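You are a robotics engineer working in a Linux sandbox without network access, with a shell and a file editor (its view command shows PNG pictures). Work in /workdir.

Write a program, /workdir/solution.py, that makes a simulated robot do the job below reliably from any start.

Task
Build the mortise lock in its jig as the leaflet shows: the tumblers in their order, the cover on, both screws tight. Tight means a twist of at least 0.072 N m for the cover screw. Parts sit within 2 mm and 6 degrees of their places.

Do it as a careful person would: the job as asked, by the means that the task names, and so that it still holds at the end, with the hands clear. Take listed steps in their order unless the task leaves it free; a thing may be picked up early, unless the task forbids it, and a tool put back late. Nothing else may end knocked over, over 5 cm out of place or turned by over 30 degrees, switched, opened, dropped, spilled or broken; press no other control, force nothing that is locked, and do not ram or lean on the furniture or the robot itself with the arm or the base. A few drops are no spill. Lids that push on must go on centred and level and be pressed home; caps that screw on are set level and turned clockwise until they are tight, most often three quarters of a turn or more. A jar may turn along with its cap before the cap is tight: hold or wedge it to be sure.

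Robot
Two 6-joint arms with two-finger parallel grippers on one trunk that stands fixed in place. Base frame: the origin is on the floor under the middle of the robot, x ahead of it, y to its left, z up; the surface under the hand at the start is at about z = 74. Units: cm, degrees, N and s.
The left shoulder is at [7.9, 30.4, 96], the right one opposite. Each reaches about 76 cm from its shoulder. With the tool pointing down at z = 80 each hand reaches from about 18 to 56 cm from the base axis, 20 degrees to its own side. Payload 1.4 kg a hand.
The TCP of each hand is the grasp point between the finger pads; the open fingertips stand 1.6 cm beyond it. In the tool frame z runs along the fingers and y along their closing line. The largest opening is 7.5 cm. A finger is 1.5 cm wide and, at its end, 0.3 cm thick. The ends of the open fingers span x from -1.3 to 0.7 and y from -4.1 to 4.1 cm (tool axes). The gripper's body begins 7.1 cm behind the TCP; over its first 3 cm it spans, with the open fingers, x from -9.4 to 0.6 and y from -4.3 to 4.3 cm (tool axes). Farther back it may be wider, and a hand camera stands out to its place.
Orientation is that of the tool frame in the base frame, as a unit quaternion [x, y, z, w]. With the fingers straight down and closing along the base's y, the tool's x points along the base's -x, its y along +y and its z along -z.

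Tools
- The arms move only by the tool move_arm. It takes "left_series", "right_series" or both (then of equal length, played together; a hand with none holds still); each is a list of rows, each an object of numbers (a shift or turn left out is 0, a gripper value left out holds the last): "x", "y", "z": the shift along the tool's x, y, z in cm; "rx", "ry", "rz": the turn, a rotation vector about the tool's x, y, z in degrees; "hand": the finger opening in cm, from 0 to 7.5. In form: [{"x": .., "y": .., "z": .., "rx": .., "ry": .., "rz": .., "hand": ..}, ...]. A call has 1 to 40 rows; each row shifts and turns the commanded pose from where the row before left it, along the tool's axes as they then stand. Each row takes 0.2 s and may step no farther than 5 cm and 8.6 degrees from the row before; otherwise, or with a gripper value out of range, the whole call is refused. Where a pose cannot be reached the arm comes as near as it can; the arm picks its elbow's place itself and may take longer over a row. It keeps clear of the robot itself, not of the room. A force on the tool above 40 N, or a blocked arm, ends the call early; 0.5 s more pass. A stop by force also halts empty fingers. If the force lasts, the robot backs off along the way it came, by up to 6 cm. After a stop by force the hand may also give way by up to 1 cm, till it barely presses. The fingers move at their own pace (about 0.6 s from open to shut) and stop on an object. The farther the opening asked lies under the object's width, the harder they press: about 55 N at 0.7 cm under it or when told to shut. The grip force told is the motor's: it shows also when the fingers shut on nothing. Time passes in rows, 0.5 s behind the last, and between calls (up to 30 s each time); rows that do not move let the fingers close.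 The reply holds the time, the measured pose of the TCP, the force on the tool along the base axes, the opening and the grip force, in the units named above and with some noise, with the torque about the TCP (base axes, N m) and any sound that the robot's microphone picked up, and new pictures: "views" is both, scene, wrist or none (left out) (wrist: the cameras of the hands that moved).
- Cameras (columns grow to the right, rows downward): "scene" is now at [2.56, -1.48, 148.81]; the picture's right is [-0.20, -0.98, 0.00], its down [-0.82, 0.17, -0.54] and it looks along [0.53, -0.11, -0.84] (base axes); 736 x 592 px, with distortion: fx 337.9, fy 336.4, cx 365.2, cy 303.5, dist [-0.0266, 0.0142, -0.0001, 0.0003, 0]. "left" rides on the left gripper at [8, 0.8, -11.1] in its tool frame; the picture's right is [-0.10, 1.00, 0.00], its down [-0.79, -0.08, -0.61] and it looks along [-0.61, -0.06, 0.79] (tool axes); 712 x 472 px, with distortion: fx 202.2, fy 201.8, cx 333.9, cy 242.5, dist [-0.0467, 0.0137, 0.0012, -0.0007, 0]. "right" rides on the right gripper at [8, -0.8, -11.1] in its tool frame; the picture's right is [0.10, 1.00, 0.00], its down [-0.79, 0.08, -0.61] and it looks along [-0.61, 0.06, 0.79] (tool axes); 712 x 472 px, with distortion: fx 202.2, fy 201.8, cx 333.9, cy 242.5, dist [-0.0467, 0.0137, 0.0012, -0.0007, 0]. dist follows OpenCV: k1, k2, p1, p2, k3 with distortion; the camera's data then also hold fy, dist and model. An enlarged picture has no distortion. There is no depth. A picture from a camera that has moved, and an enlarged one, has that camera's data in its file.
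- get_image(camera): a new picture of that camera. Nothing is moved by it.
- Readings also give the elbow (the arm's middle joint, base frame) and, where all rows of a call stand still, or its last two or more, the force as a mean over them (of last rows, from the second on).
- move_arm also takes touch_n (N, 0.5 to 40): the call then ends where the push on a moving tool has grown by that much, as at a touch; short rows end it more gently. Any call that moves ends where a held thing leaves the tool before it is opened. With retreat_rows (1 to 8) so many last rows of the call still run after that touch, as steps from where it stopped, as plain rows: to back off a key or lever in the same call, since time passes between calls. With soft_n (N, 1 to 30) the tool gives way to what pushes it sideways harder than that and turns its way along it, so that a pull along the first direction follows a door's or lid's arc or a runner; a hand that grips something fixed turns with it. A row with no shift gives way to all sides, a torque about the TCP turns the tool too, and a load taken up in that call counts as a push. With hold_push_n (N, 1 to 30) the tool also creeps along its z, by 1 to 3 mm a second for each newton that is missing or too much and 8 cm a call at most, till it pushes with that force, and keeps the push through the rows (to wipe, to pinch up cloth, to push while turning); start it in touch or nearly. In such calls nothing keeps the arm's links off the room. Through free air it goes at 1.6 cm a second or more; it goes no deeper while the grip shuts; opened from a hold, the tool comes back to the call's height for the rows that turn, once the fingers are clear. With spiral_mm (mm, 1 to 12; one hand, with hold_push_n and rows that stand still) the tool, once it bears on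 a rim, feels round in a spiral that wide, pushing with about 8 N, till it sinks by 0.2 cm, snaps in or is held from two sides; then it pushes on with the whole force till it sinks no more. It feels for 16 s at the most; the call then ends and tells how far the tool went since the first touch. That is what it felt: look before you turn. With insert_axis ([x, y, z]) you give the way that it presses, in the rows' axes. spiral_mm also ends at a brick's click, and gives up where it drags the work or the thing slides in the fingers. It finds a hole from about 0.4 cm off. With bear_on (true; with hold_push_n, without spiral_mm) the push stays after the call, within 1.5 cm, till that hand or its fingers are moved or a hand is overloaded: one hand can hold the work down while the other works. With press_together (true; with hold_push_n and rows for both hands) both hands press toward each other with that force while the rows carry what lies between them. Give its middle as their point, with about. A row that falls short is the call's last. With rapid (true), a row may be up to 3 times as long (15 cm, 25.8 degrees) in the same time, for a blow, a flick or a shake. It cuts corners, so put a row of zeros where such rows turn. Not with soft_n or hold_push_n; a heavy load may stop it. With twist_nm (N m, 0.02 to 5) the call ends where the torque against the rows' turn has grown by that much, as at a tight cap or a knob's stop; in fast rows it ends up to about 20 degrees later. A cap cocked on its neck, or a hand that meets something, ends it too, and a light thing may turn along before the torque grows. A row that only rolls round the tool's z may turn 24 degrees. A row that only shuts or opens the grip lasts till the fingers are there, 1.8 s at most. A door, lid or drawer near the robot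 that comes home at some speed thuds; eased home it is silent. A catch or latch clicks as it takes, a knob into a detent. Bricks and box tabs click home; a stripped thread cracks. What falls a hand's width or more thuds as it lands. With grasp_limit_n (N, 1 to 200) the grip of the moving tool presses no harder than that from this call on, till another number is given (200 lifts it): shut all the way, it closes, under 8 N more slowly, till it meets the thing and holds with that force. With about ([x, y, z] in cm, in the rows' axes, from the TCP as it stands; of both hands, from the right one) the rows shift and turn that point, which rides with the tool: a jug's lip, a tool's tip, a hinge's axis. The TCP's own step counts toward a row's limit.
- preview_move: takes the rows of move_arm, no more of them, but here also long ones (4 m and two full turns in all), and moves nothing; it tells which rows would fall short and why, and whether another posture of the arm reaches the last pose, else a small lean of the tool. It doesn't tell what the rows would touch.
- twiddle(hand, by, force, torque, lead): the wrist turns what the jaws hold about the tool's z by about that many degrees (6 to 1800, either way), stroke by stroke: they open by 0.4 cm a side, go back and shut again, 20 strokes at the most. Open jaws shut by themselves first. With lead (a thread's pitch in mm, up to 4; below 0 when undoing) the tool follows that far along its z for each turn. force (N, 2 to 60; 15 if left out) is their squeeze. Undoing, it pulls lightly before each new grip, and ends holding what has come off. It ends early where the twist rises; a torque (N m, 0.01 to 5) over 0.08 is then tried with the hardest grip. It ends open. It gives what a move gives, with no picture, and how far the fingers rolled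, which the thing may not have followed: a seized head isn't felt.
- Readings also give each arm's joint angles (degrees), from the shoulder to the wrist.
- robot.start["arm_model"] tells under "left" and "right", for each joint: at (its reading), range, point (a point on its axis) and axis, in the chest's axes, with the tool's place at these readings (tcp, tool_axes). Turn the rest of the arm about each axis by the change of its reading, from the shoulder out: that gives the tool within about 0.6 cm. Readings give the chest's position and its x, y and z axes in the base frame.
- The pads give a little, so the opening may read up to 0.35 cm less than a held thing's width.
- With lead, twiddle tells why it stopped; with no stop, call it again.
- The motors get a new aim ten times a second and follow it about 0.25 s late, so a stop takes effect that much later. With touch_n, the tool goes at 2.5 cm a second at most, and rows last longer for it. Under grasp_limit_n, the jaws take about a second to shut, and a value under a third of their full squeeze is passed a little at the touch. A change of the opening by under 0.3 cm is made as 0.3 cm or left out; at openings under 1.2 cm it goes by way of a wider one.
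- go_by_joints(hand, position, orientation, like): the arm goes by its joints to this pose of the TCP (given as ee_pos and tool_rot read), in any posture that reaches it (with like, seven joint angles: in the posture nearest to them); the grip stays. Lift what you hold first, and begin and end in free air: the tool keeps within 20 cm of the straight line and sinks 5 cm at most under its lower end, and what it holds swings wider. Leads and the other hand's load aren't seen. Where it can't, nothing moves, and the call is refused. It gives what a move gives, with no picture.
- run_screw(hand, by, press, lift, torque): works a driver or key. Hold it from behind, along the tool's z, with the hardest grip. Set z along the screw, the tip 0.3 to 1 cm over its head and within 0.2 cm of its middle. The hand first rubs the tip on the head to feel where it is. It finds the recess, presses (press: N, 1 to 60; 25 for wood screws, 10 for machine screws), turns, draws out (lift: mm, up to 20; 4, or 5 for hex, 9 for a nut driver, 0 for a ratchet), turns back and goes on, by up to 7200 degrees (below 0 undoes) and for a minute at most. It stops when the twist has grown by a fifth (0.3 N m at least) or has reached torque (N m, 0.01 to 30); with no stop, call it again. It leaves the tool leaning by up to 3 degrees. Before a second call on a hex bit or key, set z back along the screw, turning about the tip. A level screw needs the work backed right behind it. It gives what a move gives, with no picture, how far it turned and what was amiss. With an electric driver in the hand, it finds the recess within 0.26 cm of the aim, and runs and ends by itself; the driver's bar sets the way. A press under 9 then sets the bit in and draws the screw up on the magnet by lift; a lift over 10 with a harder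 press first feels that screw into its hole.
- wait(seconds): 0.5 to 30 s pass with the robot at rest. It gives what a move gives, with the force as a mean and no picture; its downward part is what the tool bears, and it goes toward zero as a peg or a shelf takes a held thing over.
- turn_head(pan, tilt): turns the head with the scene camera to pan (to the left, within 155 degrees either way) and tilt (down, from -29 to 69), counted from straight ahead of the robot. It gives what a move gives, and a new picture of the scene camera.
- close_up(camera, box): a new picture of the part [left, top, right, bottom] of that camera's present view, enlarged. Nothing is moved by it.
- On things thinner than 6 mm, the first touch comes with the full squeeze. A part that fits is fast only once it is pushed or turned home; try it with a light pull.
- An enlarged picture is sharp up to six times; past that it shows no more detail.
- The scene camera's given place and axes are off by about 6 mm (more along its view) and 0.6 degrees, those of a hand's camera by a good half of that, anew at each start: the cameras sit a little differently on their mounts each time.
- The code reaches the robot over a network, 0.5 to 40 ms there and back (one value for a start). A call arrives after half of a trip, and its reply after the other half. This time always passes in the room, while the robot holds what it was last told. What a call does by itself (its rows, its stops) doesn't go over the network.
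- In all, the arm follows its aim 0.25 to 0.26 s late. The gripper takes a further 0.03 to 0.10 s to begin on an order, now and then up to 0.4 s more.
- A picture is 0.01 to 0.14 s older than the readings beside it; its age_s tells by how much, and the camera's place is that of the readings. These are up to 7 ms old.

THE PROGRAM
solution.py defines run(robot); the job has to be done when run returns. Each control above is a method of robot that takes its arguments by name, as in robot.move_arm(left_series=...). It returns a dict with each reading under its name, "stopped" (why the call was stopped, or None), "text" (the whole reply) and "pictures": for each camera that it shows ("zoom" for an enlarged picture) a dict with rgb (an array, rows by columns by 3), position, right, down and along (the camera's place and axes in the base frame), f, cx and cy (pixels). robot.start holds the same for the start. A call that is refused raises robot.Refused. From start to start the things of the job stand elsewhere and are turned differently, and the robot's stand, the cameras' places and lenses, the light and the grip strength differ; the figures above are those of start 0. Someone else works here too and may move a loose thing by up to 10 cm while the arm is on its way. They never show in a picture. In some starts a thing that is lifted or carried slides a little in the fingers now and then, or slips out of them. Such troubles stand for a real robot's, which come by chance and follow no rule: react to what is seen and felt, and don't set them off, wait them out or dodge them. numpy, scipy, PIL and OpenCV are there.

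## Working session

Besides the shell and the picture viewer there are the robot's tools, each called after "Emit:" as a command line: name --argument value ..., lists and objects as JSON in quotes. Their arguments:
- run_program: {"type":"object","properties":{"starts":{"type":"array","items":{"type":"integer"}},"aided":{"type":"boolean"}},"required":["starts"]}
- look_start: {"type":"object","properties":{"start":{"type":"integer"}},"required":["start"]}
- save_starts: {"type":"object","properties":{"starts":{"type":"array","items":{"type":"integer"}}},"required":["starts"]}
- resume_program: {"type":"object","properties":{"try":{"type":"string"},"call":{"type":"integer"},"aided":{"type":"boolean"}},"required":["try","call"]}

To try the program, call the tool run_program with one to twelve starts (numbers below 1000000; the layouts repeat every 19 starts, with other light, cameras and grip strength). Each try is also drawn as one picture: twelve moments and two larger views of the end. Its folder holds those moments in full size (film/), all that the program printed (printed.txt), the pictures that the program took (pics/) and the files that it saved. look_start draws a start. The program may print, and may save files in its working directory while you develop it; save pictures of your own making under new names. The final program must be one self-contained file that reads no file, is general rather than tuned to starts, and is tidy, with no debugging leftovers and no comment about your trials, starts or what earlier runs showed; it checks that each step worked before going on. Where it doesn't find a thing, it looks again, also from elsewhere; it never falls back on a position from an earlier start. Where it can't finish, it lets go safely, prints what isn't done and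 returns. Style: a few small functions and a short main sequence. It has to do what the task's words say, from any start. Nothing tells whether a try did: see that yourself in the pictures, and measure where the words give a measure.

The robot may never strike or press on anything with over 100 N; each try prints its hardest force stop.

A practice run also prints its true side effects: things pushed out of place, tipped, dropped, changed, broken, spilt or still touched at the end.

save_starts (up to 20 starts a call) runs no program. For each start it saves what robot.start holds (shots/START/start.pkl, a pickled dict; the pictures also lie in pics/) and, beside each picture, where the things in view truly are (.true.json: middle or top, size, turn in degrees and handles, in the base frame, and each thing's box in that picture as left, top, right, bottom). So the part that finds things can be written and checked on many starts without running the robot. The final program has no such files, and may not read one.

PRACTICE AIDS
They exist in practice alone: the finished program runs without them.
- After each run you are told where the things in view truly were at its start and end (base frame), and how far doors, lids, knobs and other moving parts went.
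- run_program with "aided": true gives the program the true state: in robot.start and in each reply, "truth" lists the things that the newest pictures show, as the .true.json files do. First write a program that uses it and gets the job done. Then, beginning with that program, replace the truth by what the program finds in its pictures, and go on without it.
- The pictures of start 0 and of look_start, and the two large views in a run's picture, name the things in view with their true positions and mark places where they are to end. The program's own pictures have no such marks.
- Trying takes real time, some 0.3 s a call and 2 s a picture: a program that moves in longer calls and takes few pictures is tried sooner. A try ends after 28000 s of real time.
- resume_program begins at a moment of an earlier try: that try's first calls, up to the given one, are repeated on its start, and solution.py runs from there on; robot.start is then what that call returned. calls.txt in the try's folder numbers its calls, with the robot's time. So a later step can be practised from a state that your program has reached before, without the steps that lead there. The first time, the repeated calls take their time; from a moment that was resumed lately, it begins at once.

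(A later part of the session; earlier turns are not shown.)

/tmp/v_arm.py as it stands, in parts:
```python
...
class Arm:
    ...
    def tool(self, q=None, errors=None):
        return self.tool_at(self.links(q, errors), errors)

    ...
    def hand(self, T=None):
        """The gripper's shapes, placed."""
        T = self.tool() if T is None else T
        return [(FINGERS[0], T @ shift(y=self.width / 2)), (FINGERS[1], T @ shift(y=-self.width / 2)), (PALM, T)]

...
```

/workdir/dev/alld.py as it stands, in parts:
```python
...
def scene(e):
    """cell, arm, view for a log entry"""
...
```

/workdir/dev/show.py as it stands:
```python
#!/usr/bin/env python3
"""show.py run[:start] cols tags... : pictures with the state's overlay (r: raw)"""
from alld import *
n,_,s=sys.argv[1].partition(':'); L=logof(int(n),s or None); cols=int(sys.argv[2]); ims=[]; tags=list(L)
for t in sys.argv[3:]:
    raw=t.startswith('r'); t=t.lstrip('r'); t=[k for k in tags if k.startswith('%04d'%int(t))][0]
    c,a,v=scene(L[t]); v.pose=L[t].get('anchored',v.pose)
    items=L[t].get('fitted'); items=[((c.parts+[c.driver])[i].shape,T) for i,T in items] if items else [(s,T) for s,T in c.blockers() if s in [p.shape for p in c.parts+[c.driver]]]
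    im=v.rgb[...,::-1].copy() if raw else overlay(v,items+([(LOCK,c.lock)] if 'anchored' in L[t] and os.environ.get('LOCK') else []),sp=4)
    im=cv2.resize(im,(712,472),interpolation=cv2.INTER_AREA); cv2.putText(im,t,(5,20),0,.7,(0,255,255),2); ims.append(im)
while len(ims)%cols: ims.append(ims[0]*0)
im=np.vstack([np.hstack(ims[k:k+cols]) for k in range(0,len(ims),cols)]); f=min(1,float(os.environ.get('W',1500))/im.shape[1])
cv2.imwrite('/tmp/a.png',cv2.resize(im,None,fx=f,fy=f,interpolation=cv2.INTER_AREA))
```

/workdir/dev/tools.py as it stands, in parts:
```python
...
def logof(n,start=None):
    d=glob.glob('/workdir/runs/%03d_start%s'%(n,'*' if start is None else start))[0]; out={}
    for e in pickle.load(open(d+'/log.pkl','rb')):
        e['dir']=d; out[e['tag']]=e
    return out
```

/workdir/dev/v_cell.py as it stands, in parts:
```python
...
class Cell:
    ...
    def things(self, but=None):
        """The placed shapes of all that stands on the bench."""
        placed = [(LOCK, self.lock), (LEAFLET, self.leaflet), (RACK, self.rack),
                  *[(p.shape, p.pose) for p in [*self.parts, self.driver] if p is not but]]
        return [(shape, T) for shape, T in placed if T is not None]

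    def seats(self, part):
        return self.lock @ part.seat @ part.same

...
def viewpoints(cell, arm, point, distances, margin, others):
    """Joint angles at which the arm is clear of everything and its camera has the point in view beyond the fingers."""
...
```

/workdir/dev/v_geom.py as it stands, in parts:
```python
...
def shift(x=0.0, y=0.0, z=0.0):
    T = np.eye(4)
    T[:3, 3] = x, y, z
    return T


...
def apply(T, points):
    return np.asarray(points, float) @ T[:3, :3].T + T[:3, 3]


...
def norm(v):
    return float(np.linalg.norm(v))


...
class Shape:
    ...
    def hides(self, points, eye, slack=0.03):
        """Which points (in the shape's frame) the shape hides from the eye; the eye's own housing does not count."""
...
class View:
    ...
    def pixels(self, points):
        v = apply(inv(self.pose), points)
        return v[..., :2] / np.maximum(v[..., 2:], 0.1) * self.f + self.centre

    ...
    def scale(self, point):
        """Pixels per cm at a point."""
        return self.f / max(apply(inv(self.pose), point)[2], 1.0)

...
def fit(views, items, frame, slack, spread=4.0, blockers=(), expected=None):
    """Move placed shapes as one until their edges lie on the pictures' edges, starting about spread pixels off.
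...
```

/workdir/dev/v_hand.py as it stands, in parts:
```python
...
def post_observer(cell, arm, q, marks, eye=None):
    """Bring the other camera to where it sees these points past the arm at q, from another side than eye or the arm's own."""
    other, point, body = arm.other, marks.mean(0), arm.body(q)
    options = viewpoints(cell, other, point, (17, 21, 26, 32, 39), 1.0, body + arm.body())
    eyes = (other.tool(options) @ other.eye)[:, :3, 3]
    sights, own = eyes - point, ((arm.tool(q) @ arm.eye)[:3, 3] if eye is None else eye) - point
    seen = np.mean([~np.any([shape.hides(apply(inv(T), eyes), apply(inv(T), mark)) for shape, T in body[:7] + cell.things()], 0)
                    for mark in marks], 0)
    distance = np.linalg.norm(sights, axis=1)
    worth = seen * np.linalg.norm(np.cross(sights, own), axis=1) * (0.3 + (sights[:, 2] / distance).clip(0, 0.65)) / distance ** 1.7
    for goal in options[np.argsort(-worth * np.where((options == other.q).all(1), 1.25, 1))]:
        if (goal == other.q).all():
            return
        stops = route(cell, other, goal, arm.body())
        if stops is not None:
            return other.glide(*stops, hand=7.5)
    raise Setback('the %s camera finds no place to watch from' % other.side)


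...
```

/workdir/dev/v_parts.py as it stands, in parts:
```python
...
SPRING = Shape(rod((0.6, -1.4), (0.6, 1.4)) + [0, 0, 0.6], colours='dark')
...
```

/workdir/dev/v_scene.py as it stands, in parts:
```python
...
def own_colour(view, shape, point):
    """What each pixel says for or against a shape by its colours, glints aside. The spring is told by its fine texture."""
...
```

```bash
cd /workdir/dev; F="^chest\|^head\|post_obs\| lock [01]"; ./lg 070_start202 "$F" | sed -n '/===== cover/,/===== left screw/p' | sed -n '8,40p' | cut -c1-150; ./show.py 70:202 2 541 r541 588 r588; cp /tmp/a.png /tmp/b.png; ./show.py 70:197 2 410 r410 482 r482; python3 -c "
import cv2,numpy as np
cv2.imwrite('/tmp/a.png',cv2.resize(np.vstack([cv2.imread('/tmp/b.png'),cv2.imread('/tmp/a.png')]),None,fx=.85,fy=.85,interpolation=cv2.INTER_AREA))"
```

```text
514 noted False [-13.86 -7.55 -1.44 -.98 8.42 -171.99]
514 spot cover True [36.23 -18.36 76. ] yaw -172 down [-.01 .1 -1. ]
514 choose_move cover right w 2.68 pick h-37 t-16 place h135 t-12 e69
519 settle 23,6,19 10,-10,0 10,4,3 -8,0,-2
520 at grasp [.05 . .15]
521 grip 0 2.73 57.8
523 refine 0523r q .87 [-.15 .05 -.12 -.09 .07 -.02]
527 refine 0527l q .85 [.03 .01 -.04 -. -.49 2.35]
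533 settle 84,-0,77 24,-6,19 42,17,59 -11,6,22 12,23,57 20,8,31
534 refine 0534l q .79 [-.14 .19 .04 -.15 -.21 -1.97]
539 settle -12,-4,33 20,21,39 1,-7,47 2,13,45 4,7,25
541 refine 0541l q .79 [-.03 .09 .17 -.26 -.33 .09]
541 seated False [.1 .08 .68 -.27 -.68 .17]
543 refine 0543l q .79 [-.03 .06 .06 .07 -.05 .14]
543 seated False [.3 -.18 .69 -.24 -.58 .19]
545 refine 0545l q .80 [.03 -.11 -. .09 . .31]
545 seated False [.33 -.05 .73 -.12 -.45 .75]
547 refine 0547l q .80 [.02 -.04 .06 -.02 -.08 -.29]
547 seated False [.22 -.03 .74 -.09 -.43 .35]
549 refine 0549l q .78 [-.01 .06 .04 .2 .01 -.45]
549 seated False [.08 -. .75 -.05 -.24 -.28]
552 settle 19,12,81 16,-2,48
553 refine 0553l q .81 [-.08 .08 -.31 -.18 .34 .59]
561 settle 1,8,27 12,26,52 15,-7,20 11,-2,27 -2,-1,19 29,23,74 18,0,25 12,2,36
563 refine 0563l q .79 [.01 -.03 .18 -.11 -.24 -.23]
563 seated False [.06 -.06 .71 -.27 -.31 -.16]
565 refine 0565l q .80 [-.02 -.06 . -.03 .05 .11]
565 seated False [.02 .06 .73 -.15 -.44 .13]
567 refine 0567l q .77 [-.08 .16 .05 .09 .01 -.59]
567 seated False [-.06 .02 .72 -.2 -.26 -.74]
569 refine 0569l q .80 [-.02 .04 -.02 .27 .15 .53]
569 seated False [.16 .09 .73 -.1 -.12 .29]
571 refine 0571l q .78 [-.04 .02 . -.02 .03 -.32]
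```

View /tmp/a.png

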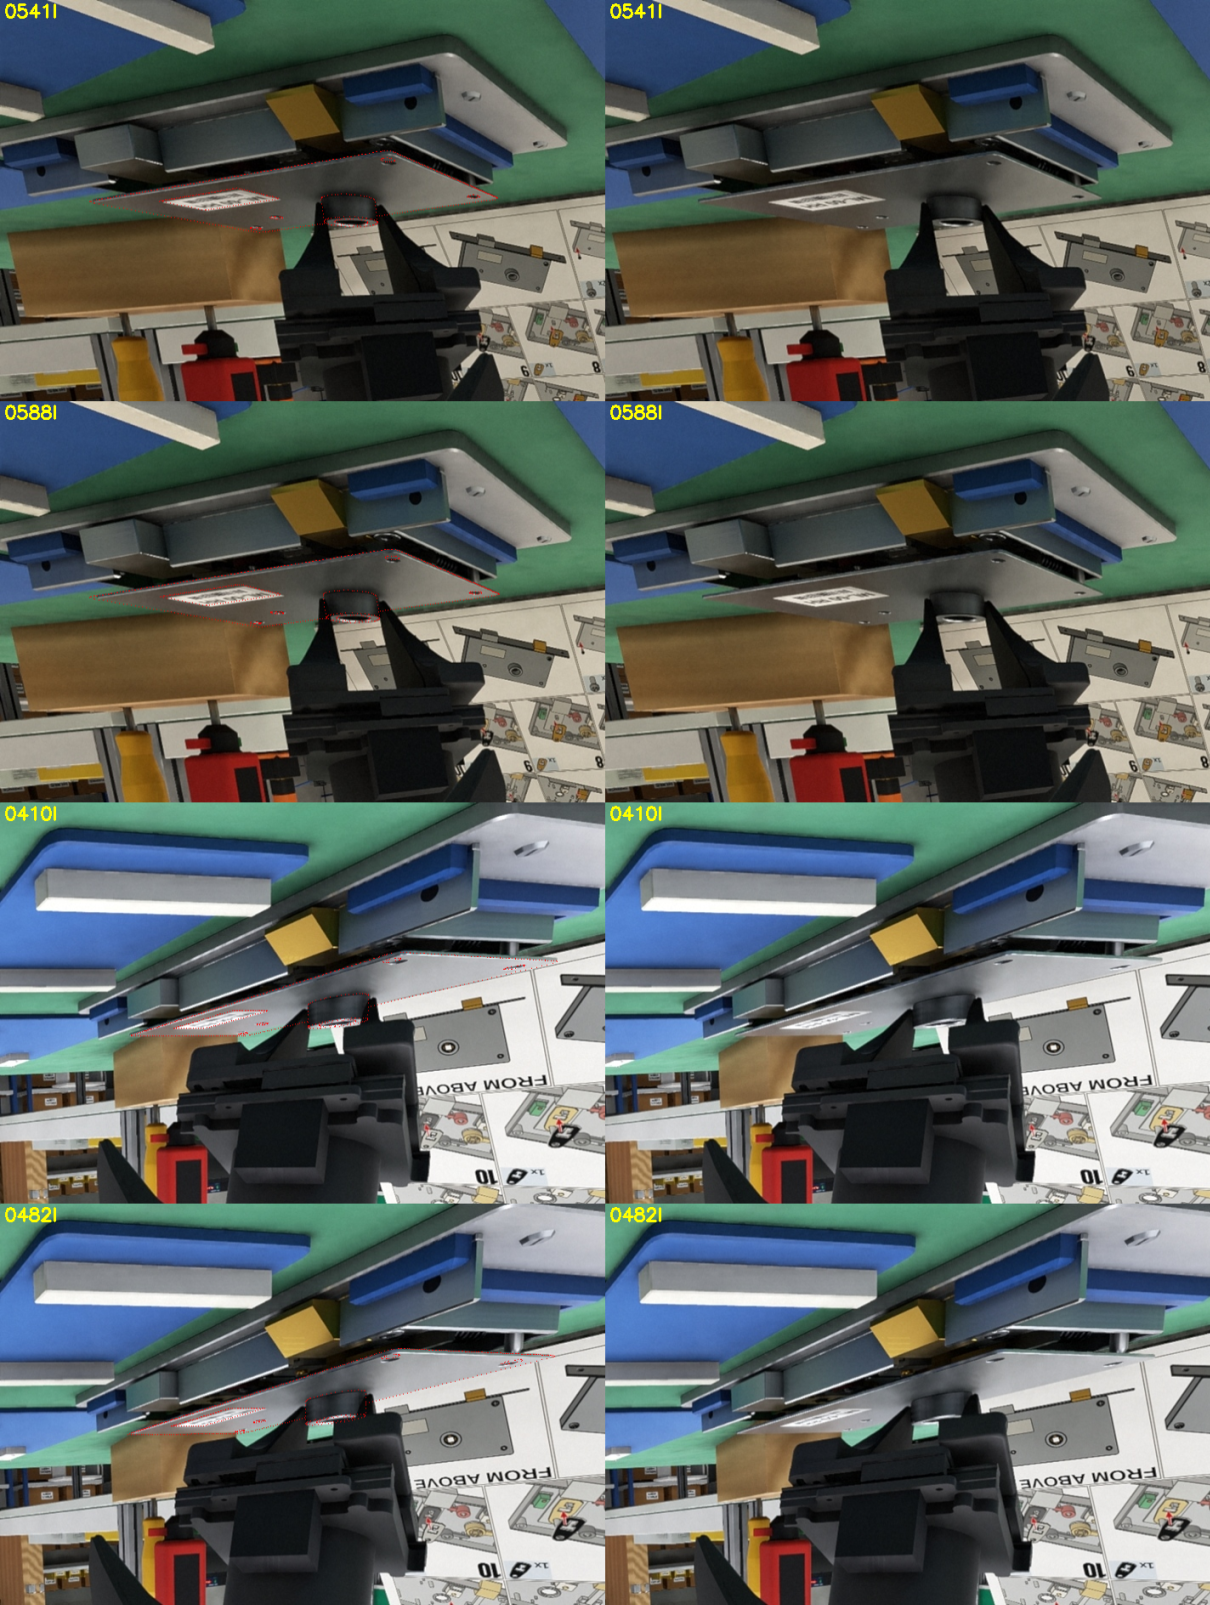

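```bash
cd /workdir/dev; cat > /tmp/t7.py <<'E'
import sys,re,subprocess; sys.path.insert(0,'/workdir/dev')
from alld import *
for d in sorted(glob.glob('/workdir/runs/05[4-6]_*')+glob.glob('/workdir/runs/06[7-9]_*')+glob.glob('/workdir/runs/070_*')):
    n,s=re.findall(r'(\d+)_start(\d+)',d)[0]
    try: L=logof(int(n),s)
    except Exception: continue
    groups=[]
    for k,e in L.items():
        if 'anchored' not in e or k[-1] not in 'lr': continue
        st=e['state']; ld=st['arms'][k[-1]=='l']['load']
        if not ld or ld[0][0]!=11 or 'fitted' not in e: continue
        rel=inv(st['lock'])@e['anchored']; p=rel[:3,3]-[0,0,2]; T=inv(st['lock'])@e['fitted'][0][1]
        if T[2,3]>4.0: continue
        if not groups or norm(groups[-1][0]-p)>3: groups.append([p,[]])
        groups[-1][1].append(T[:3,3]-[0,0,1.6])
    for p,Ts in groups:
        print(s,'el %2.0f az %4.0f d %2.0f n %2d'%(np.degrees(np.arcsin(p[2]/norm(p))),np.degrees(np.arctan2(p[1],p[0])),norm(p),len(Ts)),'last',Ts[-1].round(2))
E
python3 /tmp/t7.py | sort -k3 -n
```

```text
119 el  7 az  137 d 39 n 30 last [-0.17 -0.11  0.65]
140 el  9 az  138 d 39 n 30 last [0.08 0.21 0.67]
197 el  9 az  137 d 39 n 30 last [0.08 0.03 0.76]
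119 el 11 az  108 d 39 n 30 last [-0.02  0.08  0.37]
126 el 11 az  106 d 39 n  9 last [ 0.   -0.06  0.06]
136 el 11 az   87 d 39 n  3 last [-0.03 -0.1   0.04]
129 el 13 az   78 d 32 n  2 last [-0.04 -0.01  0.05]
195 el 13 az  128 d 38 n  2 last [-0.11  0.09  0.12]
202 el 13 az   78 d 40 n  3 last [-0.01 -0.09 -0.05]
202 el 13 az  138 d 39 n 30 last [-0.01  0.03  0.77]
98 el 13 az   78 d 39 n  2 last [ 0.03 -0.07  0.05]
141 el 14 az   77 d 32 n  2 last [0.02 0.09 0.08]
84 el 14 az   77 d 32 n  4 last [-0.11  0.01 -0.01]
140 el 22 az   97 d 33 n  2 last [-0.    0.02 -0.01]
196 el 24 az -157 d 39 n  8 last [-0.11 -0.09  0.06]
200 el 24 az  137 d 31 n  2 last [-0.05 -0.03  0.09]
205 el 24 az  158 d 32 n 17 last [-0.19 -0.01  0.03]
156 el 25 az  135 d 32 n  2 last [0.03 0.08 0.21]
118 el 26 az  134 d 32 n  2 last [ 0.03 -0.03  0.02]
128 el 26 az  155 d 31 n 20 last [0.   0.04 0.09]
162 el 26 az  135 d 32 n  2 last [-0.08  0.03  0.1 ]
194 el 26 az  134 d 32 n  2 last [ 0.04 -0.07  0.03]
197 el 26 az  -95 d 32 n  3 last [ 0.04 -0.07  0.11]
119 el 27 az  108 d 32 n 30 last [0.03 0.01 0.31]
133 el 27 az  154 d 32 n  2 last [-0.01  0.    0.09]
134 el 27 az  170 d 39 n  3 last [0.07 0.04 0.09]
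204 el 27 az   80 d 39 n  2 last [ 0.03 -0.12 -0.04]
206 el 27 az  133 d 32 n  2 last [-0.04  0.    0.1 ]
87 el 27 az  -94 d 39 n  3 last [ 0.02  0.02 -0.04]
116 el 28 az  -99 d 39 n  2 last [-0.05 -0.07 -0.02]
127 el 28 az  128 d 39 n  2 last [0.04 0.04 0.05]
144 el 28 az  -87 d 39 n  2 last [-0.07  0.01  0.02]
151 el 28 az  108 d 32 n  3 last [ 0.02 -0.14 -0.19]
119 el 29 az  149 d 32 n  2 last [-0.02 -0.06  0.11]
192 el 29 az  108 d 32 n  3 last [ 0.   -0.06 -0.15]
207 el 29 az  -87 d 32 n  8 last [-0.04  0.05 -0.05]
86 el 29 az  127 d 39 n  2 last [-0.03 -0.03  0.11]
164 el 36 az  141 d 39 n  2 last [ 0.03 -0.08 -0.01]
139 el 40 az  -74 d 40 n  5 last [ 0.01 -0.1   0.15]
142 el 40 az  -94 d 32 n  3 last [-0.04  0.01  0.01]
146 el 40 az  135 d 39 n  2 last [0.05 0.08 0.08]
85 el 58 az -102 d 33 n  2 last [-0.   -0.06  0.06]
```

```bash
cd /workdir/dev; cat > /tmp/t8.py <<'E'
import sys,re,subprocess; sys.path.insert(0,'/workdir/dev')
from alld import *
for run,s,tag in (70,'197','0410l'),(70,'202','0541l'),(70,'205',None),(70,'194',None),(70,'204',None):
    L=logof(run,s)
    if tag is None: tag=[k for k,e in L.items() if 'anchored' in e and k[-1] in 'lr' and e['state']['arms'][k[-1]=='l']['load'] and e['state']['arms'][k[-1]=='l']['load'][0][0]==11][1]
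    cell,other,v=scene(L[tag]); arm=other.other; q=arm.q; part=cell.cover; seat=cell.seats(part)[0]
    marks = part.shape.corners[np.linspace(0, len(part.shape.corners) - 1, 12).astype(int)]
    marks=np.vstack([apply(shift(z=h) @ seat, marks) for h in (0.1, part.entry + 0.3)])
    point, body = marks.mean(0), arm.body(q)
    options = viewpoints(cell, other, point, (17, 21, 26, 32, 39), 1.0, body + arm.body())
    eyes = (other.tool(options) @ other.eye)[:, :3, 3]
    sights, own = eyes - point, (arm.tool(q) @ arm.eye)[:3, 3] - point
    seen = np.mean([~np.any([shape.hides(apply(inv(T), eyes), apply(inv(T), mark)) for shape, T in body[:7] + cell.things()], 0) for mark in marks], 0)
    distance = np.linalg.norm(sights, axis=1); el=sights[:,2]/distance
    cross=np.linalg.norm(np.cross(sights, own), axis=1)
    for name,worth in ('old',seen*cross*(0.3+el.clip(0,.65))/distance**1.7),('new',seen*cross*(el.clip(0,.65))/distance**1.7),('sq',seen*el.clip(0,.75)/distance**.7):
        print(s,name,len(options),' | '.join('el %2.0f az %4.0f d %2.0f s %.2f'%(np.degrees(np.arcsin(el[k])),np.degrees(np.arctan2(sights[k,1],sights[k,0])),distance[k],seen[k]) for k in np.argsort(-worth)[:4]))
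E
python3 /tmp/t8.py
```

```text
197 old 9 el  8 az  138 d 39 s 0.83 | el  8 az  138 d 39 s 0.79 | el 27 az   80 d 39 s 0.46 | el  8 az  118 d 39 s 0.67
197 new 9 el 27 az   80 d 39 s 0.46 | el 13 az   78 d 32 s 0.50 | el  8 az  138 d 39 s 0.79 | el  8 az  138 d 39 s 0.83
197 sq 9 el 27 az   80 d 39 s 0.46 | el 13 az   78 d 32 s 0.50 | el  8 az  138 d 39 s 0.79 | el  8 az  138 d 39 s 0.83
202 old 21 el 11 az  108 d 39 s 0.96 | el 11 az  128 d 39 s 0.96 | el 12 az  138 d 39 s 0.92 | el 13 az  139 d 39 s 0.88
202 new 21 el 22 az  138 d 39 s 0.62 | el 21 az  120 d 39 s 0.62 | el 26 az  141 d 39 s 0.46 | el 12 az  138 d 39 s 0.92
202 sq 21 el 22 az  138 d 39 s 0.62 | el 21 az  120 d 39 s 0.62 | el 26 az  141 d 39 s 0.46 | el 12 az  138 d 39 s 0.92
205 old 67 el 27 az  160 d 32 s 0.79 | el 22 az  158 d 32 s 0.79 | el 22 az  159 d 32 s 0.79 | el  8 az  158 d 26 s 0.88
205 new 67 el 27 az  160 d 32 s 0.79 | el 40 az  155 d 39 s 0.79 | el 22 az  159 d 32 s 0.79 | el 22 az  158 d 32 s 0.79
205 sq 67 el 40 az  135 d 39 s 0.92 | el 40 az   95 d 39 s 0.88 | el 37 az  130 d 39 s 0.92 | el 35 az  102 d 39 s 0.96
194 old 75 el 27 az  130 d 32 s 0.92 | el 25 az  135 d 32 s 0.92 | el 39 az  135 d 39 s 0.88 | el 25 az  135 d 32 s 0.92
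194 new 75 el 39 az  135 d 39 s 0.88 | el 27 az  130 d 32 s 0.92 | el 37 az  130 d 39 s 0.79 | el 35 az  142 d 39 s 0.92
194 sq 75 el 48 az  140 d 39 s 0.79 | el 39 az  155 d 39 s 0.88 | el 39 az  135 d 39 s 0.88 | el 37 az  150 d 39 s 0.92
204 old 38 el 27 az   81 d 39 s 0.79 | el 26 az   81 d 39 s 0.79 | el 12 az   89 d 32 s 0.88 | el 13 az   78 d 39 s 0.92
204 new 38 el 27 az   81 d 39 s 0.79 | el 26 az   81 d 39 s 0.79 | el 33 az  104 d 39 s 0.75 | el 35 az  102 d 39 s 0.71
204 sq 38 el 37 az  130 d 39 s 0.75 | el 27 az  130 d 39 s 0.96 | el 27 az  161 d 39 s 0.92 | el 33 az  104 d 39 s 0.75
```

```bash
cd /workdir/dev; sed -i 's/(0.3 + (sights\[:, 2\] \/ distance).clip(0, 0.65))/(0.1 + (sights[:, 2] \/ distance).clip(0, 0.6))/' v_hand.py; grep -n "0.1 + (sights" v_hand.py | wc -l; F="^left_\|^right_\|^right j\|^chest\|^head\|BLOCKED\|settle\|post_obs\| lock [01]"; for s in 192 195 202; do ./lg 070_start$s "$F" | sed -n '/===== spring/,/===== follower/p' | cut -c1-130; done
```

```text
1
203 ===== spring
203 choose_move spring left w 1.2 pick h17 t42 place h1 t42 e71
205 guesses ['1.26', '1.17', '0.92', '0.91', '0.91']
205 refine 0205l q .46 [-.16 . -. -.04 .2 -.86]
205 spot spring False
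206 guesses ['1.56', '1.54', '1.19', '1.15', '1.09']
206 refine 0206l q .53 [-.07 .02 . -.01 .01 -1.51]
206 seated False [-5.87 29.77 -.53 -.08 .18 21.12]
206 noted False [-5.53 29.84 -.53 -.11 .18 21.12]
206 spot spring True [51.36 30.68 75.11] yaw 22 down [. . -1.]
206 choose_move spring left w 1.2 pick h22 t42 place h1 t42 e71
208 at grasp [-.03 -.06 -.32]
209 grip 0 1.36 54.2
211 refine 0211l q .34 [-.07 -.07 .33 -1.09 -.81 1.71]
211 check_load:1704 < grasp:1682 < shift_part:2092 < fit_part:2114 < persist:2137 Setback('the spring is not in the fingers')
212 grip 0 1.36 53.8
215 refine 0214l,0215r q .40 [.12 .05 .32 2.44 -2.63 -5. ]
215 check_load:1704 < sight_load:1755 < put_in:1849 < deliver:2076 < shift_part:2086 < fit_part:2114 < persist:2137 Setback('the s
216 grip 0 1.36 54.0
221 grip 1.76 1.77 .0
222 choose_move spring left w 1.2 pick h-20 t43 place h1 t42 e71
224 guesses ['1.45', '1.44', '1.10', '1.08', '1.07']
224 refine 0224l q .30 [-.16 .05 -. .12 .18 -.19]
224 spot spring False
225 guesses ['1.74', '1.69', '1.33', '1.26', '1.20']
225 refine 0225l q .52 [-.05 .05 -. .01 .02 -1.22]
225 seated False [-17.09 7.71 -1.02 .09 .35 -22.79]
225 noted False [-17. 7.91 -1.05 .13 .35 -22.79]
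225 spot spring True [40.13 8.62 74.61] yaw -22 down [.01 -. -1. ]
225 choose_move spring left w 1.2 pick h-22 t42 place h1 t42 e71
233 at grasp [.49 -.49 .4 ]
234 grip 0 .0 41.4
235 grip 1.6 1.61 .1
236 grasp:1677 < shift_part:2092 < fit_part:2114 < persist:2137 Setback('the fingers did not close on the spring')
236 choose_move spring left w 1.2 pick h-22 t18 place h60 t18 e101
238 guesses ['1.42', '1.41', '1.05', '1.02', '0.99']
238 refine 0238l q .31 [.02 -.1 -. .01 .05 -3.13]
238 spot spring False
239 guesses ['1.59', '1.57', '1.22', '1.22', '1.26']
239 refine 0239l q .57 [-.06 -.07 . .01 .03 -2.03]
239 seated False [-18.59 7.7 -1.03 .03 .01 -38.47]
239 noted False [-18.5 7.91 -1.06 .09 .02 -38.47]
239 spot spring True [38.64 8.6 74.6 ] yaw -38 down [. -. -1.]
239 choose_move spring left w 1.2 pick h-38 t-0 place h60 t0 e105
241 guesses ['1.07', '1.07', '1.07', '1.05', '1.05']
241 refine 0241l q .36 [.03 -.03 -. -.06 -.05 2.78]
241 spot spring False
242 guesses ['1.54', '1.50', '1.17', '1.14', '1.11']
242 refine 0242l q .55 [-.01 . . .01 .01 3.22]
242 seated False [-18.74 7.85 -1.02 .23 .24 -29.41]
242 noted False [-18.65 8.07 -1.05 .28 .24 -29.41]
242 spot spring True [38.49 8.76 74.61] yaw -29 down [.01 -. -1. ]
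246 at grasp [.55 .02 .4 ]
247 STOPPED move_arm stopped in row 1 (left hand): the force on the tool passed its limit at 40 N (the readings are from after the
247 grip 0 .0 .0
248 grip 1.6 1.61 .0
249 grasp:1677 < shift_part:2092 < fit_part:2114 < persist:2137 Setback('the fingers did not close on the spring')
249 choose_move spring left w 1.2 pick h-29 t18 place h-80 t18 e102
251 guesses ['1.37', '1.33', '1.32', '1.30', '1.19']
251 refine 0251l q .41 [. -. -. .03 -.02 .02]
251 spot spring False
252 guesses ['1.47', '1.45', '1.41', '1.41', '1.37']
252 refine 0252l q .52 [-.2 .1 -. .02 -.01 -6.75]
252 seated False [-21.39 9.04 -1.03 -.03 .09 51.07]
252 noted False [-21.28 9.29 -1.06 -.11 .08 51.07]
252 spot spring True [35.84 9.95 74.6 ] yaw 52 down [. -. -1.]
252 choose_move spring left w 1.2 pick h-128 t36 place h1 t36 e61
254 guesses ['1.36', '1.35', '1.13', '1.12', '1.12']
254 refine 0254l q .37 [.14 -.09 -. .16 -.17 6.77]
254 spot spring False
255 guesses ['1.53', '1.51', '1.33', '1.30', '1.20']
255 refine 0255l q .47 [-.14 .01 -. .02 -.02 -2.86]
255 spot spring False
255 approach:1644 < shift_part:2089 < fit_part:2114 < persist:2137 Setback('the spring is not where it was')
269 stock right screw 1.38
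269 choose_move spring left w 1.2 pick h6 t42 place h1 t42 e71
271 guesses ['1.62', '1.55', '1.02', '1.02', '0.96']
271 refine 0271l q .81 [.24 .15 -. -.15 .73 -2.99]
271 seated False [-3.58 21.48 -.51 -.48 -.19 7.03]
271 noted False [ 3.33 -21.52 -.51 .49 .18 7.03]
271 spot spring True [53.64 22.39 75.12] yaw -172 down [. -.01 -1. ]
271 choose_move spring left w 1.2 pick h8 t42 place h1 t42 e71
276 at grasp [.2 .07 .12]
277 grip 0 1.05 54.0
279 refine 0279l q .85 [-.16 -.06 -.24 -1.98 .61 .38]
283 refine 0282l,0283r q .81 [-.35 . .05 1.65 3.73 -1.9 ]
288 refine 0287l,0288r q .81 [-.02 .02 .04 2.22 -2.22 .74]
295 refine 0294l,0295r q .82 [-.05 -.05 -.06 -.59 -1.05 -.76]
295 seated True [-.22 .04 -.06 -.62 -.64 -.45]
295 seated True c [-.22 .04 -.06 -.62 -.64 -.45]
297 grip 1.65 1.64 .8
300 seated True [. -. -. -. -. -.]
300 noted True [. . -. -. -. -.]
300 spot spring True [57.23 .91 75.63] yaw 1 down [. . -1.]
300 ===== follower
166 ===== spring
166 choose_move spring left w 1.2 pick h0 t41 place h-0 t42 e66
168 guesses ['1.84', '1.76', '1.17', '1.12', '1.01']
168 refine 0168l q .86 [-.04 -. .01 -. .06 .11]
168 seated False [-4.77 19.44 -.52 .42 .12 -.09]
168 noted False [-4.89 19.42 -.53 .42 .13 -.09]
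168 spot spring True [48.94 14.7 75.11] yaw -0 down [. -.01 -1. ]
168 choose_move spring left w 1.2 pick h-0 t42 place h-0 t42 e66
173 at grasp [.6 -.11 .26]
174 grip 0 1.05 54.8
176 refine 0176l q .69 [.19 -.08 -.2 -1.01 1.11 -.12]
181 refine 0180l,0181r q .67 [. -.06 -.03 -.82 1.14 -2.19]
186 refine 0185l,0186r q .68 [-.37 .03 .15 .32 2.04 1.72]
191 refine 0190l,0191r q .69 [-.13 . .11 .24 4.44 .55]
191 seated False [.05 -.13 1.17 .32 3.53 1.16]
194 refine 0193l,0194r q .80 [-.27 -. .44 -.05 3.04 -.43]
194 seated False [.25 -.2 1.34 -.68 1.51 .47]
197 refine 0196l,0197r q .83 [-.26 . -. .37 1.71 -.34]
197 seated False [.27 -.07 1.33 .11 .26 .94]
200 refine 0199l,0200r q .78 [-.1 . .06 .16 -.93 -.04]
200 seated False [.16 -.09 1.44 .21 -2.53 1.19]
203 refine 0202l,0203r q .84 [-. -. . -.36 -.27 -.02]
203 seated False [.16 -.08 1.4 -.13 -1.88 1. ]
204 try_entry:1784 < lower_in:1808 < put_in:1850 < deliver:2076 < shift_part:2093 < fit_part:2114 < persist:2137 Setback('the spri
205 grip 0 1.02 54.9
210 grip 1.45 1.44 .0
211 choose_move spring right w 1.2 pick h-40 t31 place h-0 t30 e78
215 guesses ['1.96', '1.96', '1.14', '1.13', '1.08']
215 refine 0215r q .87 [. -. . -.06 -.07 -.01]
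215 seated False [-20.3 -19.74 -1.03 -.02 .1 -38.43]
215 noted False [-20.18 -19.86 -1.04 .01 .09 -38.43]
215 spot spring True [33.42 -24.48 74.61] yaw -39 down [. . -1.]
215 choose_move spring right w 1.2 pick h-39 t30 place h-0 t30 e78
219 at grasp [.06 .03 -.08]
220 grip 0 1.02 55.3
222 refine 0222r q .76 [.01 .05 .15 .39 .12 .08]
226 refine 0225r,0226l q .72 [-.11 -.01 -.01 .25 3.54 -.41]
231 refine 0230r,0231l q .75 [-.16 -. .13 .35 -2.08 .86]
235 refine 0234r,0235l q .76 [.3 -.01 .01 -.06 -4.27 .01]
235 seated True [.17 -.2 .46 -.32 -3.77 .38]
235 seated True c [.17 -.2 .46 -.32 -3.77 .38]
237 grip 1.62 1.62 .1
240 seated True [. -. . . -. -.]
240 noted True [. -. . . . -.]
240 spot spring True [53.72 -4.74 75.64] yaw -0 down [. -. -1.]
240 ===== follower
154 ===== spring
154 choose_move spring left w 1.2 pick h-0 t41 place h0 t42 e67
156 guesses ['1.66', '1.64', '1.14', '1.11', '0.99']
156 refine 0156l q .55 [-.14 -. -. .04 .04 .67]
156 seated False [-6.21 20.38 -.53 .25 .07 -6.23]
156 noted False [-6.19 20.38 -.55 .26 .07 -6.23]
156 spot spring True [47.04 15.47 75.1 ] yaw -6 down [. -. -1.]
156 choose_move spring left w 1.2 pick h-6 t42 place h0 t42 e67
162 at grasp [.21 -.1 -.15]
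163 grip 0 1.04 57.5
165 refine 0165l q .70 [.27 -.08 -.01 -.06 -.41 -2.31]
169 refine 0168l,0169r q .76 [.28 -. -.1 -.48 .01 .24]
175 refine 0174l,0175r q .74 [-.2 -.04 .04 .43 .6 -2.33]
182 refine 0181l,0182r q .62 [-.05 -.01 .07 .97 -2.71 -2.42]
182 seated False [.08 -.24 .92 1.12 -3.77 -2.02]
185 refine 0184l,0185r q .64 [.15 .1 .31 .81 .84 .1 ]
185 seated False [.19 -.22 1.23 1.16 -.8 .69]
188 refine 0187l,0188r q .67 [.59 .09 .15 -.57 .98 1.64]
188 seated False [.81 -.1 1.17 .06 -.78 1.99]
189 try_entry:1784 < lower_in:1808 < put_in:1850 < deliver:2076 < shift_part:2093 < fit_part:2114 < persist:2137 Setback('the spri
190 grip 0 1.04 58.4
195 grip 1.44 1.45 .1
196 choose_move spring right w 1.2 pick h19 t25 place h0 t24 e66
199 guesses ['1.97', '1.96', '1.20', '1.19', '1.16']
199 refine 0199r q .85 [.01 . -.01 -.05 .11 -.04]
199 seated False [-14.41 7.84 -1.03 .04 -.32 24.03]
199 noted False [14.39 -7.86 -1.05 -.01 .31 24.03]
199 spot spring True [38.84 2.93 74.6 ] yaw -156 down [. . -1.]
199 choose_move spring right w 1.2 pick h24 t30 place h0 t30 e76
205 at grasp [-. -.02 .14]
206 grip 0 1.07 57.8
208 refine 0208r q .76 [-.09 -.09 .2 -.27 -.26 .05]
212 refine 0211r,0212l q .73 [-.15 -.02 .08 -. .94 .38]
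215 refine 0214r,0215l q .73 [-.01 .01 -.01 .74 -.32 .09]
223 refine 0222r,0223l q .66 [-.04 -.03 .08 .23 .51 .2 ]
223 seated False [-.23 -.23 .56 -.09 1.39 .62]
226 refine 0225r,0226l q .72 [.05 -. -.07 -.16 -.88 .29]
226 seated False [.07 -.05 .52 -.32 -.55 .95]
229 refine 0228r,0229l q .72 [. .03 -.02 -.56 -.66 -1.05]
229 seated False [.07 .02 .51 -.78 -.98 -.37]
232 refine 0231r,0232l q .75 [.12 .01 -.04 -.07 -.52 -.15]
232 seated True [.19 .03 .46 -.35 -.99 -.01]
232 seated True c [.19 .03 .46 -.35 -.99 -.01]
234 grip 1.64 1.65 .1
237 seated True [. . . -. -. -.]
237 noted True [-. . . -. -. -.]
237 spot spring True [53.25 -4.91 75.63] yaw 0 down [. -. -1.]
237 ===== follower
```

```bash
cd /workdir/dev; W=1400 ./show.py 70:192 3 205 206 211 225 242 271
```

```text
(no output)
```

View /tmp/a.png

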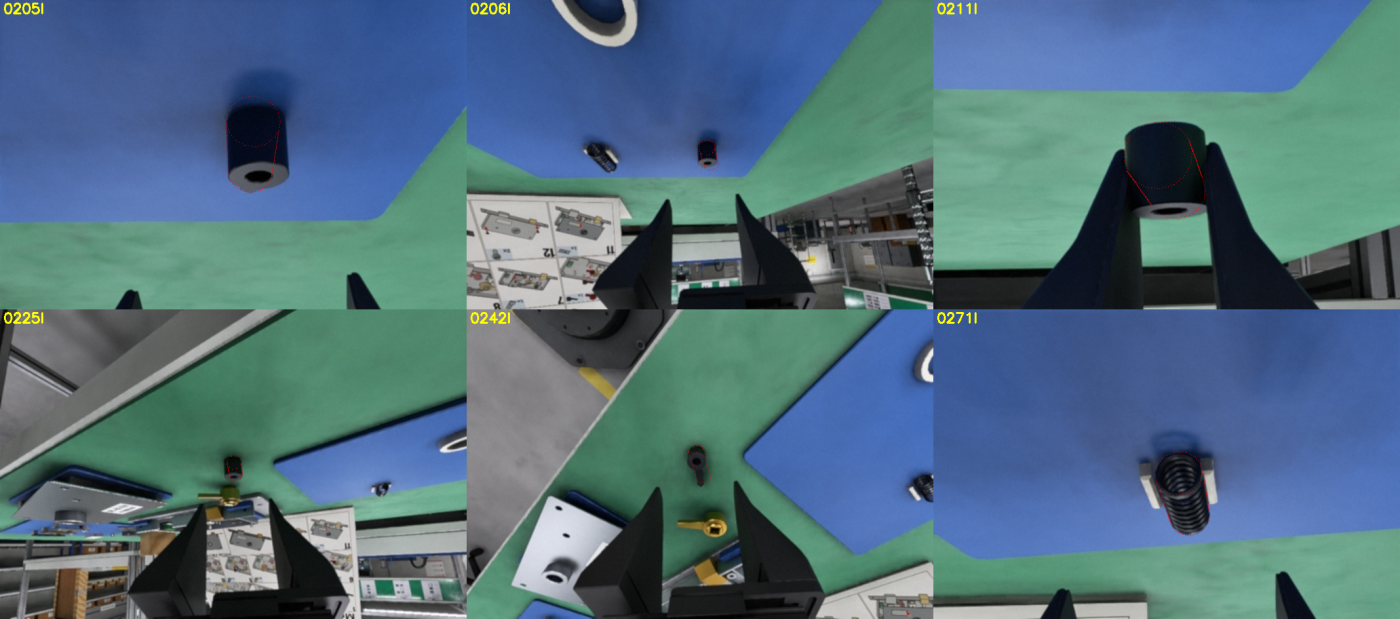

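```bash
cd /workdir/dev; cat > /tmp/t9.py <<'E'
import sys,re,subprocess; sys.path.insert(0,'/workdir/dev')
from alld import *
for d in sorted(glob.glob('/workdir/runs/05[4-6]_*')+glob.glob('/workdir/runs/06[7-9]_*')+glob.glob('/workdir/runs/070_*'))[int(sys.argv[1])::2]:
    n,s=re.findall(r'(\d+)_start(\d+)',d)[0]
    try: L=logof(int(n),s)
    except Exception: continue
    for k,e in L.items():
        if 'fitted' not in e or 'anchored' in e or e['fitted'][0][0]!=3 or any(a['load'] for a in e['state']['arms']): continue
        c,a,v=scene(e); T=e['fitted'][0][1]; m=apply(T,SPRING.middle)
        f=own_colour(v,SPRING,m); x,y=v.pixels(apply(T,SPRING.inside)).astype(int).clip(0,v.size-1).T
        q=fit([v],[(SPRING,T)],shift(*m),(.01,)*6,2,a.hand())[1]
        print('%.2f'%f[y,x].mean(),s,k,'q%.2f'%q,'sc%.0f'%v.scale(m),end=';\n')
E
./p2 /tmp/t9.py | sort -g | tr '\n' ' '
```

```text
-0.29 139 0222l q0.00 sc14; -0.29 139 0239l q0.00 sc14; -0.29 150 0258l q0.48 sc13; -0.29 150 0353l q0.00 sc16; -0.29 192 0239l q0.56 sc19; -0.29 192 0242l q0.55 sc18; -0.28 192 0206l q0.51 sc19; -0.28 192 0225l q0.50 sc17; -0.28 192 0255l q0.49 sc18; -0.27 150 0260l q0.61 sc15; -0.27 192 0252l q0.54 sc21; -0.27 192 0254l q0.39 sc58; -0.25 150 0350l q0.78 sc14; -0.24 192 0238l q0.32 sc61; -0.24 192 0241l q0.36 sc61; -0.22 192 0251l q0.42 sc66; -0.16 192 0205l q0.45 sc62; -0.15 192 0224l q0.32 sc54; -0.08 127 0180l q0.86 sc19; -0.04 127 0177l q0.70 sc19; 0.00 139 0192l q0.59 sc58; 0.12 139 0215l q0.54 sc57; 0.12 85 0195l q0.66 sc58; 0.13 105 0862l q0.61 sc57; 0.15 84 0291r q0.56 sc69; 0.16 139 0238l q0.50 sc55; 0.16 85 0197l q0.78 sc57; 0.16 87 0176l q0.58 sc57; 0.17 116 0206l q0.61 sc58; 0.17 126 0150l q0.63 sc59; 0.18 116 0185l q0.59 sc60; 0.18 116 0202l q0.52 sc60; 0.18 118 0186l q0.60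 sc59; 0.18 129 0165l q0.59 sc59; 0.19 139 0198l q0.58 sc54; 0.20 128 0166l q0.61 sc58; 0.20 98 0138l q0.70 sc58; 0.21 127 0152l q0.59 sc62; 0.21 139 0190l q0.61 sc63; 0.21 162 0269l q0.73 sc59; 0.22 116 0187l q0.49 sc61; 0.22 119 0165l q0.55 sc57; 0.22 127 0154l q0.60 sc59; 0.22 128 0169r q0.75 sc56; 0.22 139 0196l q0.60 sc61; 0.22 139 0217l q0.58 sc58; 0.22 139 0236l q0.61 sc63; 0.22 151 0167l q0.56 sc60; 0.23 118 0188l q0.63 sc58; 0.23 139 0219l q0.69 sc59; 0.23 166 0333l q0.54 sc59; 0.23 195 0168l q0.86 sc55; 0.23 202 0156l q0.52 sc61; 0.24 105 0879l q0.86 sc57; 0.24 116 0204l q0.56 sc60; 0.24 126 0152l q0.58 sc59; 0.24 127 0163l q0.82 sc57; 0.24 142 0183l q0.58 sc60; 0.24 156 0513l q0.89 sc57; 0.24 194 0155l q0.62 sc59; 0.24 196 0192l q0.59 sc59; 0.24 200 0174l q0.65 sc59; 0.24 204 0137l q0.54 sc61; 0.24 207 0207l q0.60 sc59; 0.24 84 0294l q0.75 sc55; 0.25 116 0220l q0.54 sc60; 0.25 128 0186r q0.77 sc56; 0.25 134 0208l q0.62 sc60; 0.25 136 0143l q0.61 sc60; 0.25 139 0194l q0.87 sc55; 0.25 139 0253l q0.63 sc59; 0.25 141 0151r q0.86 sc57; 0.25 144 0176l q0.64 sc60; 0.25 150 0153l q0.60 sc59; 0.25 192 0271l q0.80 sc55; 0.25 197 0147l q0.77 sc59; 0.26 139 0213l q0.60 sc64; 0.26 140 0155l q0.68 sc59; 0.26 149 0183l q0.73 sc61; 0.26 157 0890l q0.87 sc56; 0.26 162 0271l q0.76 sc58; 0.26 198 0159r q0.87 sc57; 0.26 84 0161r q0.77 sc58; 0.26 84 0165r q0.80 sc56; 0.26 84 0297r q0.68 sc49; 0.26 86 0282l q0.82 sc52; 0.26 86 0284l q0.68 sc57; 0.27 119 0185r q0.70 sc57; 0.27 129 0167l q0.81 sc58; 0.27 136 0246l q0.86 sc55; 0.27 146 0163r q0.88 sc55; 0.27 164 0256l q0.73 sc60; 0.27 195 0215r q0.86 sc56; 0.27 202 0199r q0.86 sc57; 0.27 206 0177l q0.64 sc61; 0.28 127 0197r q0.89 sc55; 0.28 133 0141r q0.89 sc56; 0.28 146 0148l q0.59 sc61; 0.28 156 0538l q0.90 sc57; 0.28 157 1319r q0.78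 sc58; 0.28 205 0197l q0.79 sc62; 0.29 105 0912l q0.87 sc56; 0.29 157 1335r q0.72 sc55; 0.29 157 1453r q0.74 sc57; 0.29 157 1455r q0.82 sc53; 0.29 157 1458r q0.81 sc54; 0.29 84 0163r q0.83 sc56; 0.29 84 0168l q0.77 sc54; 0.29 84 0280r q0.80 sc52; 0.29 84 0300l q0.83 sc53; 0.29 84 0418r q0.86 sc57; 0.29 85 0219r q0.89 sc55; 0.29 87 0192l q0.90 sc56; 0.29 98 0156l q0.89 sc57; 
```

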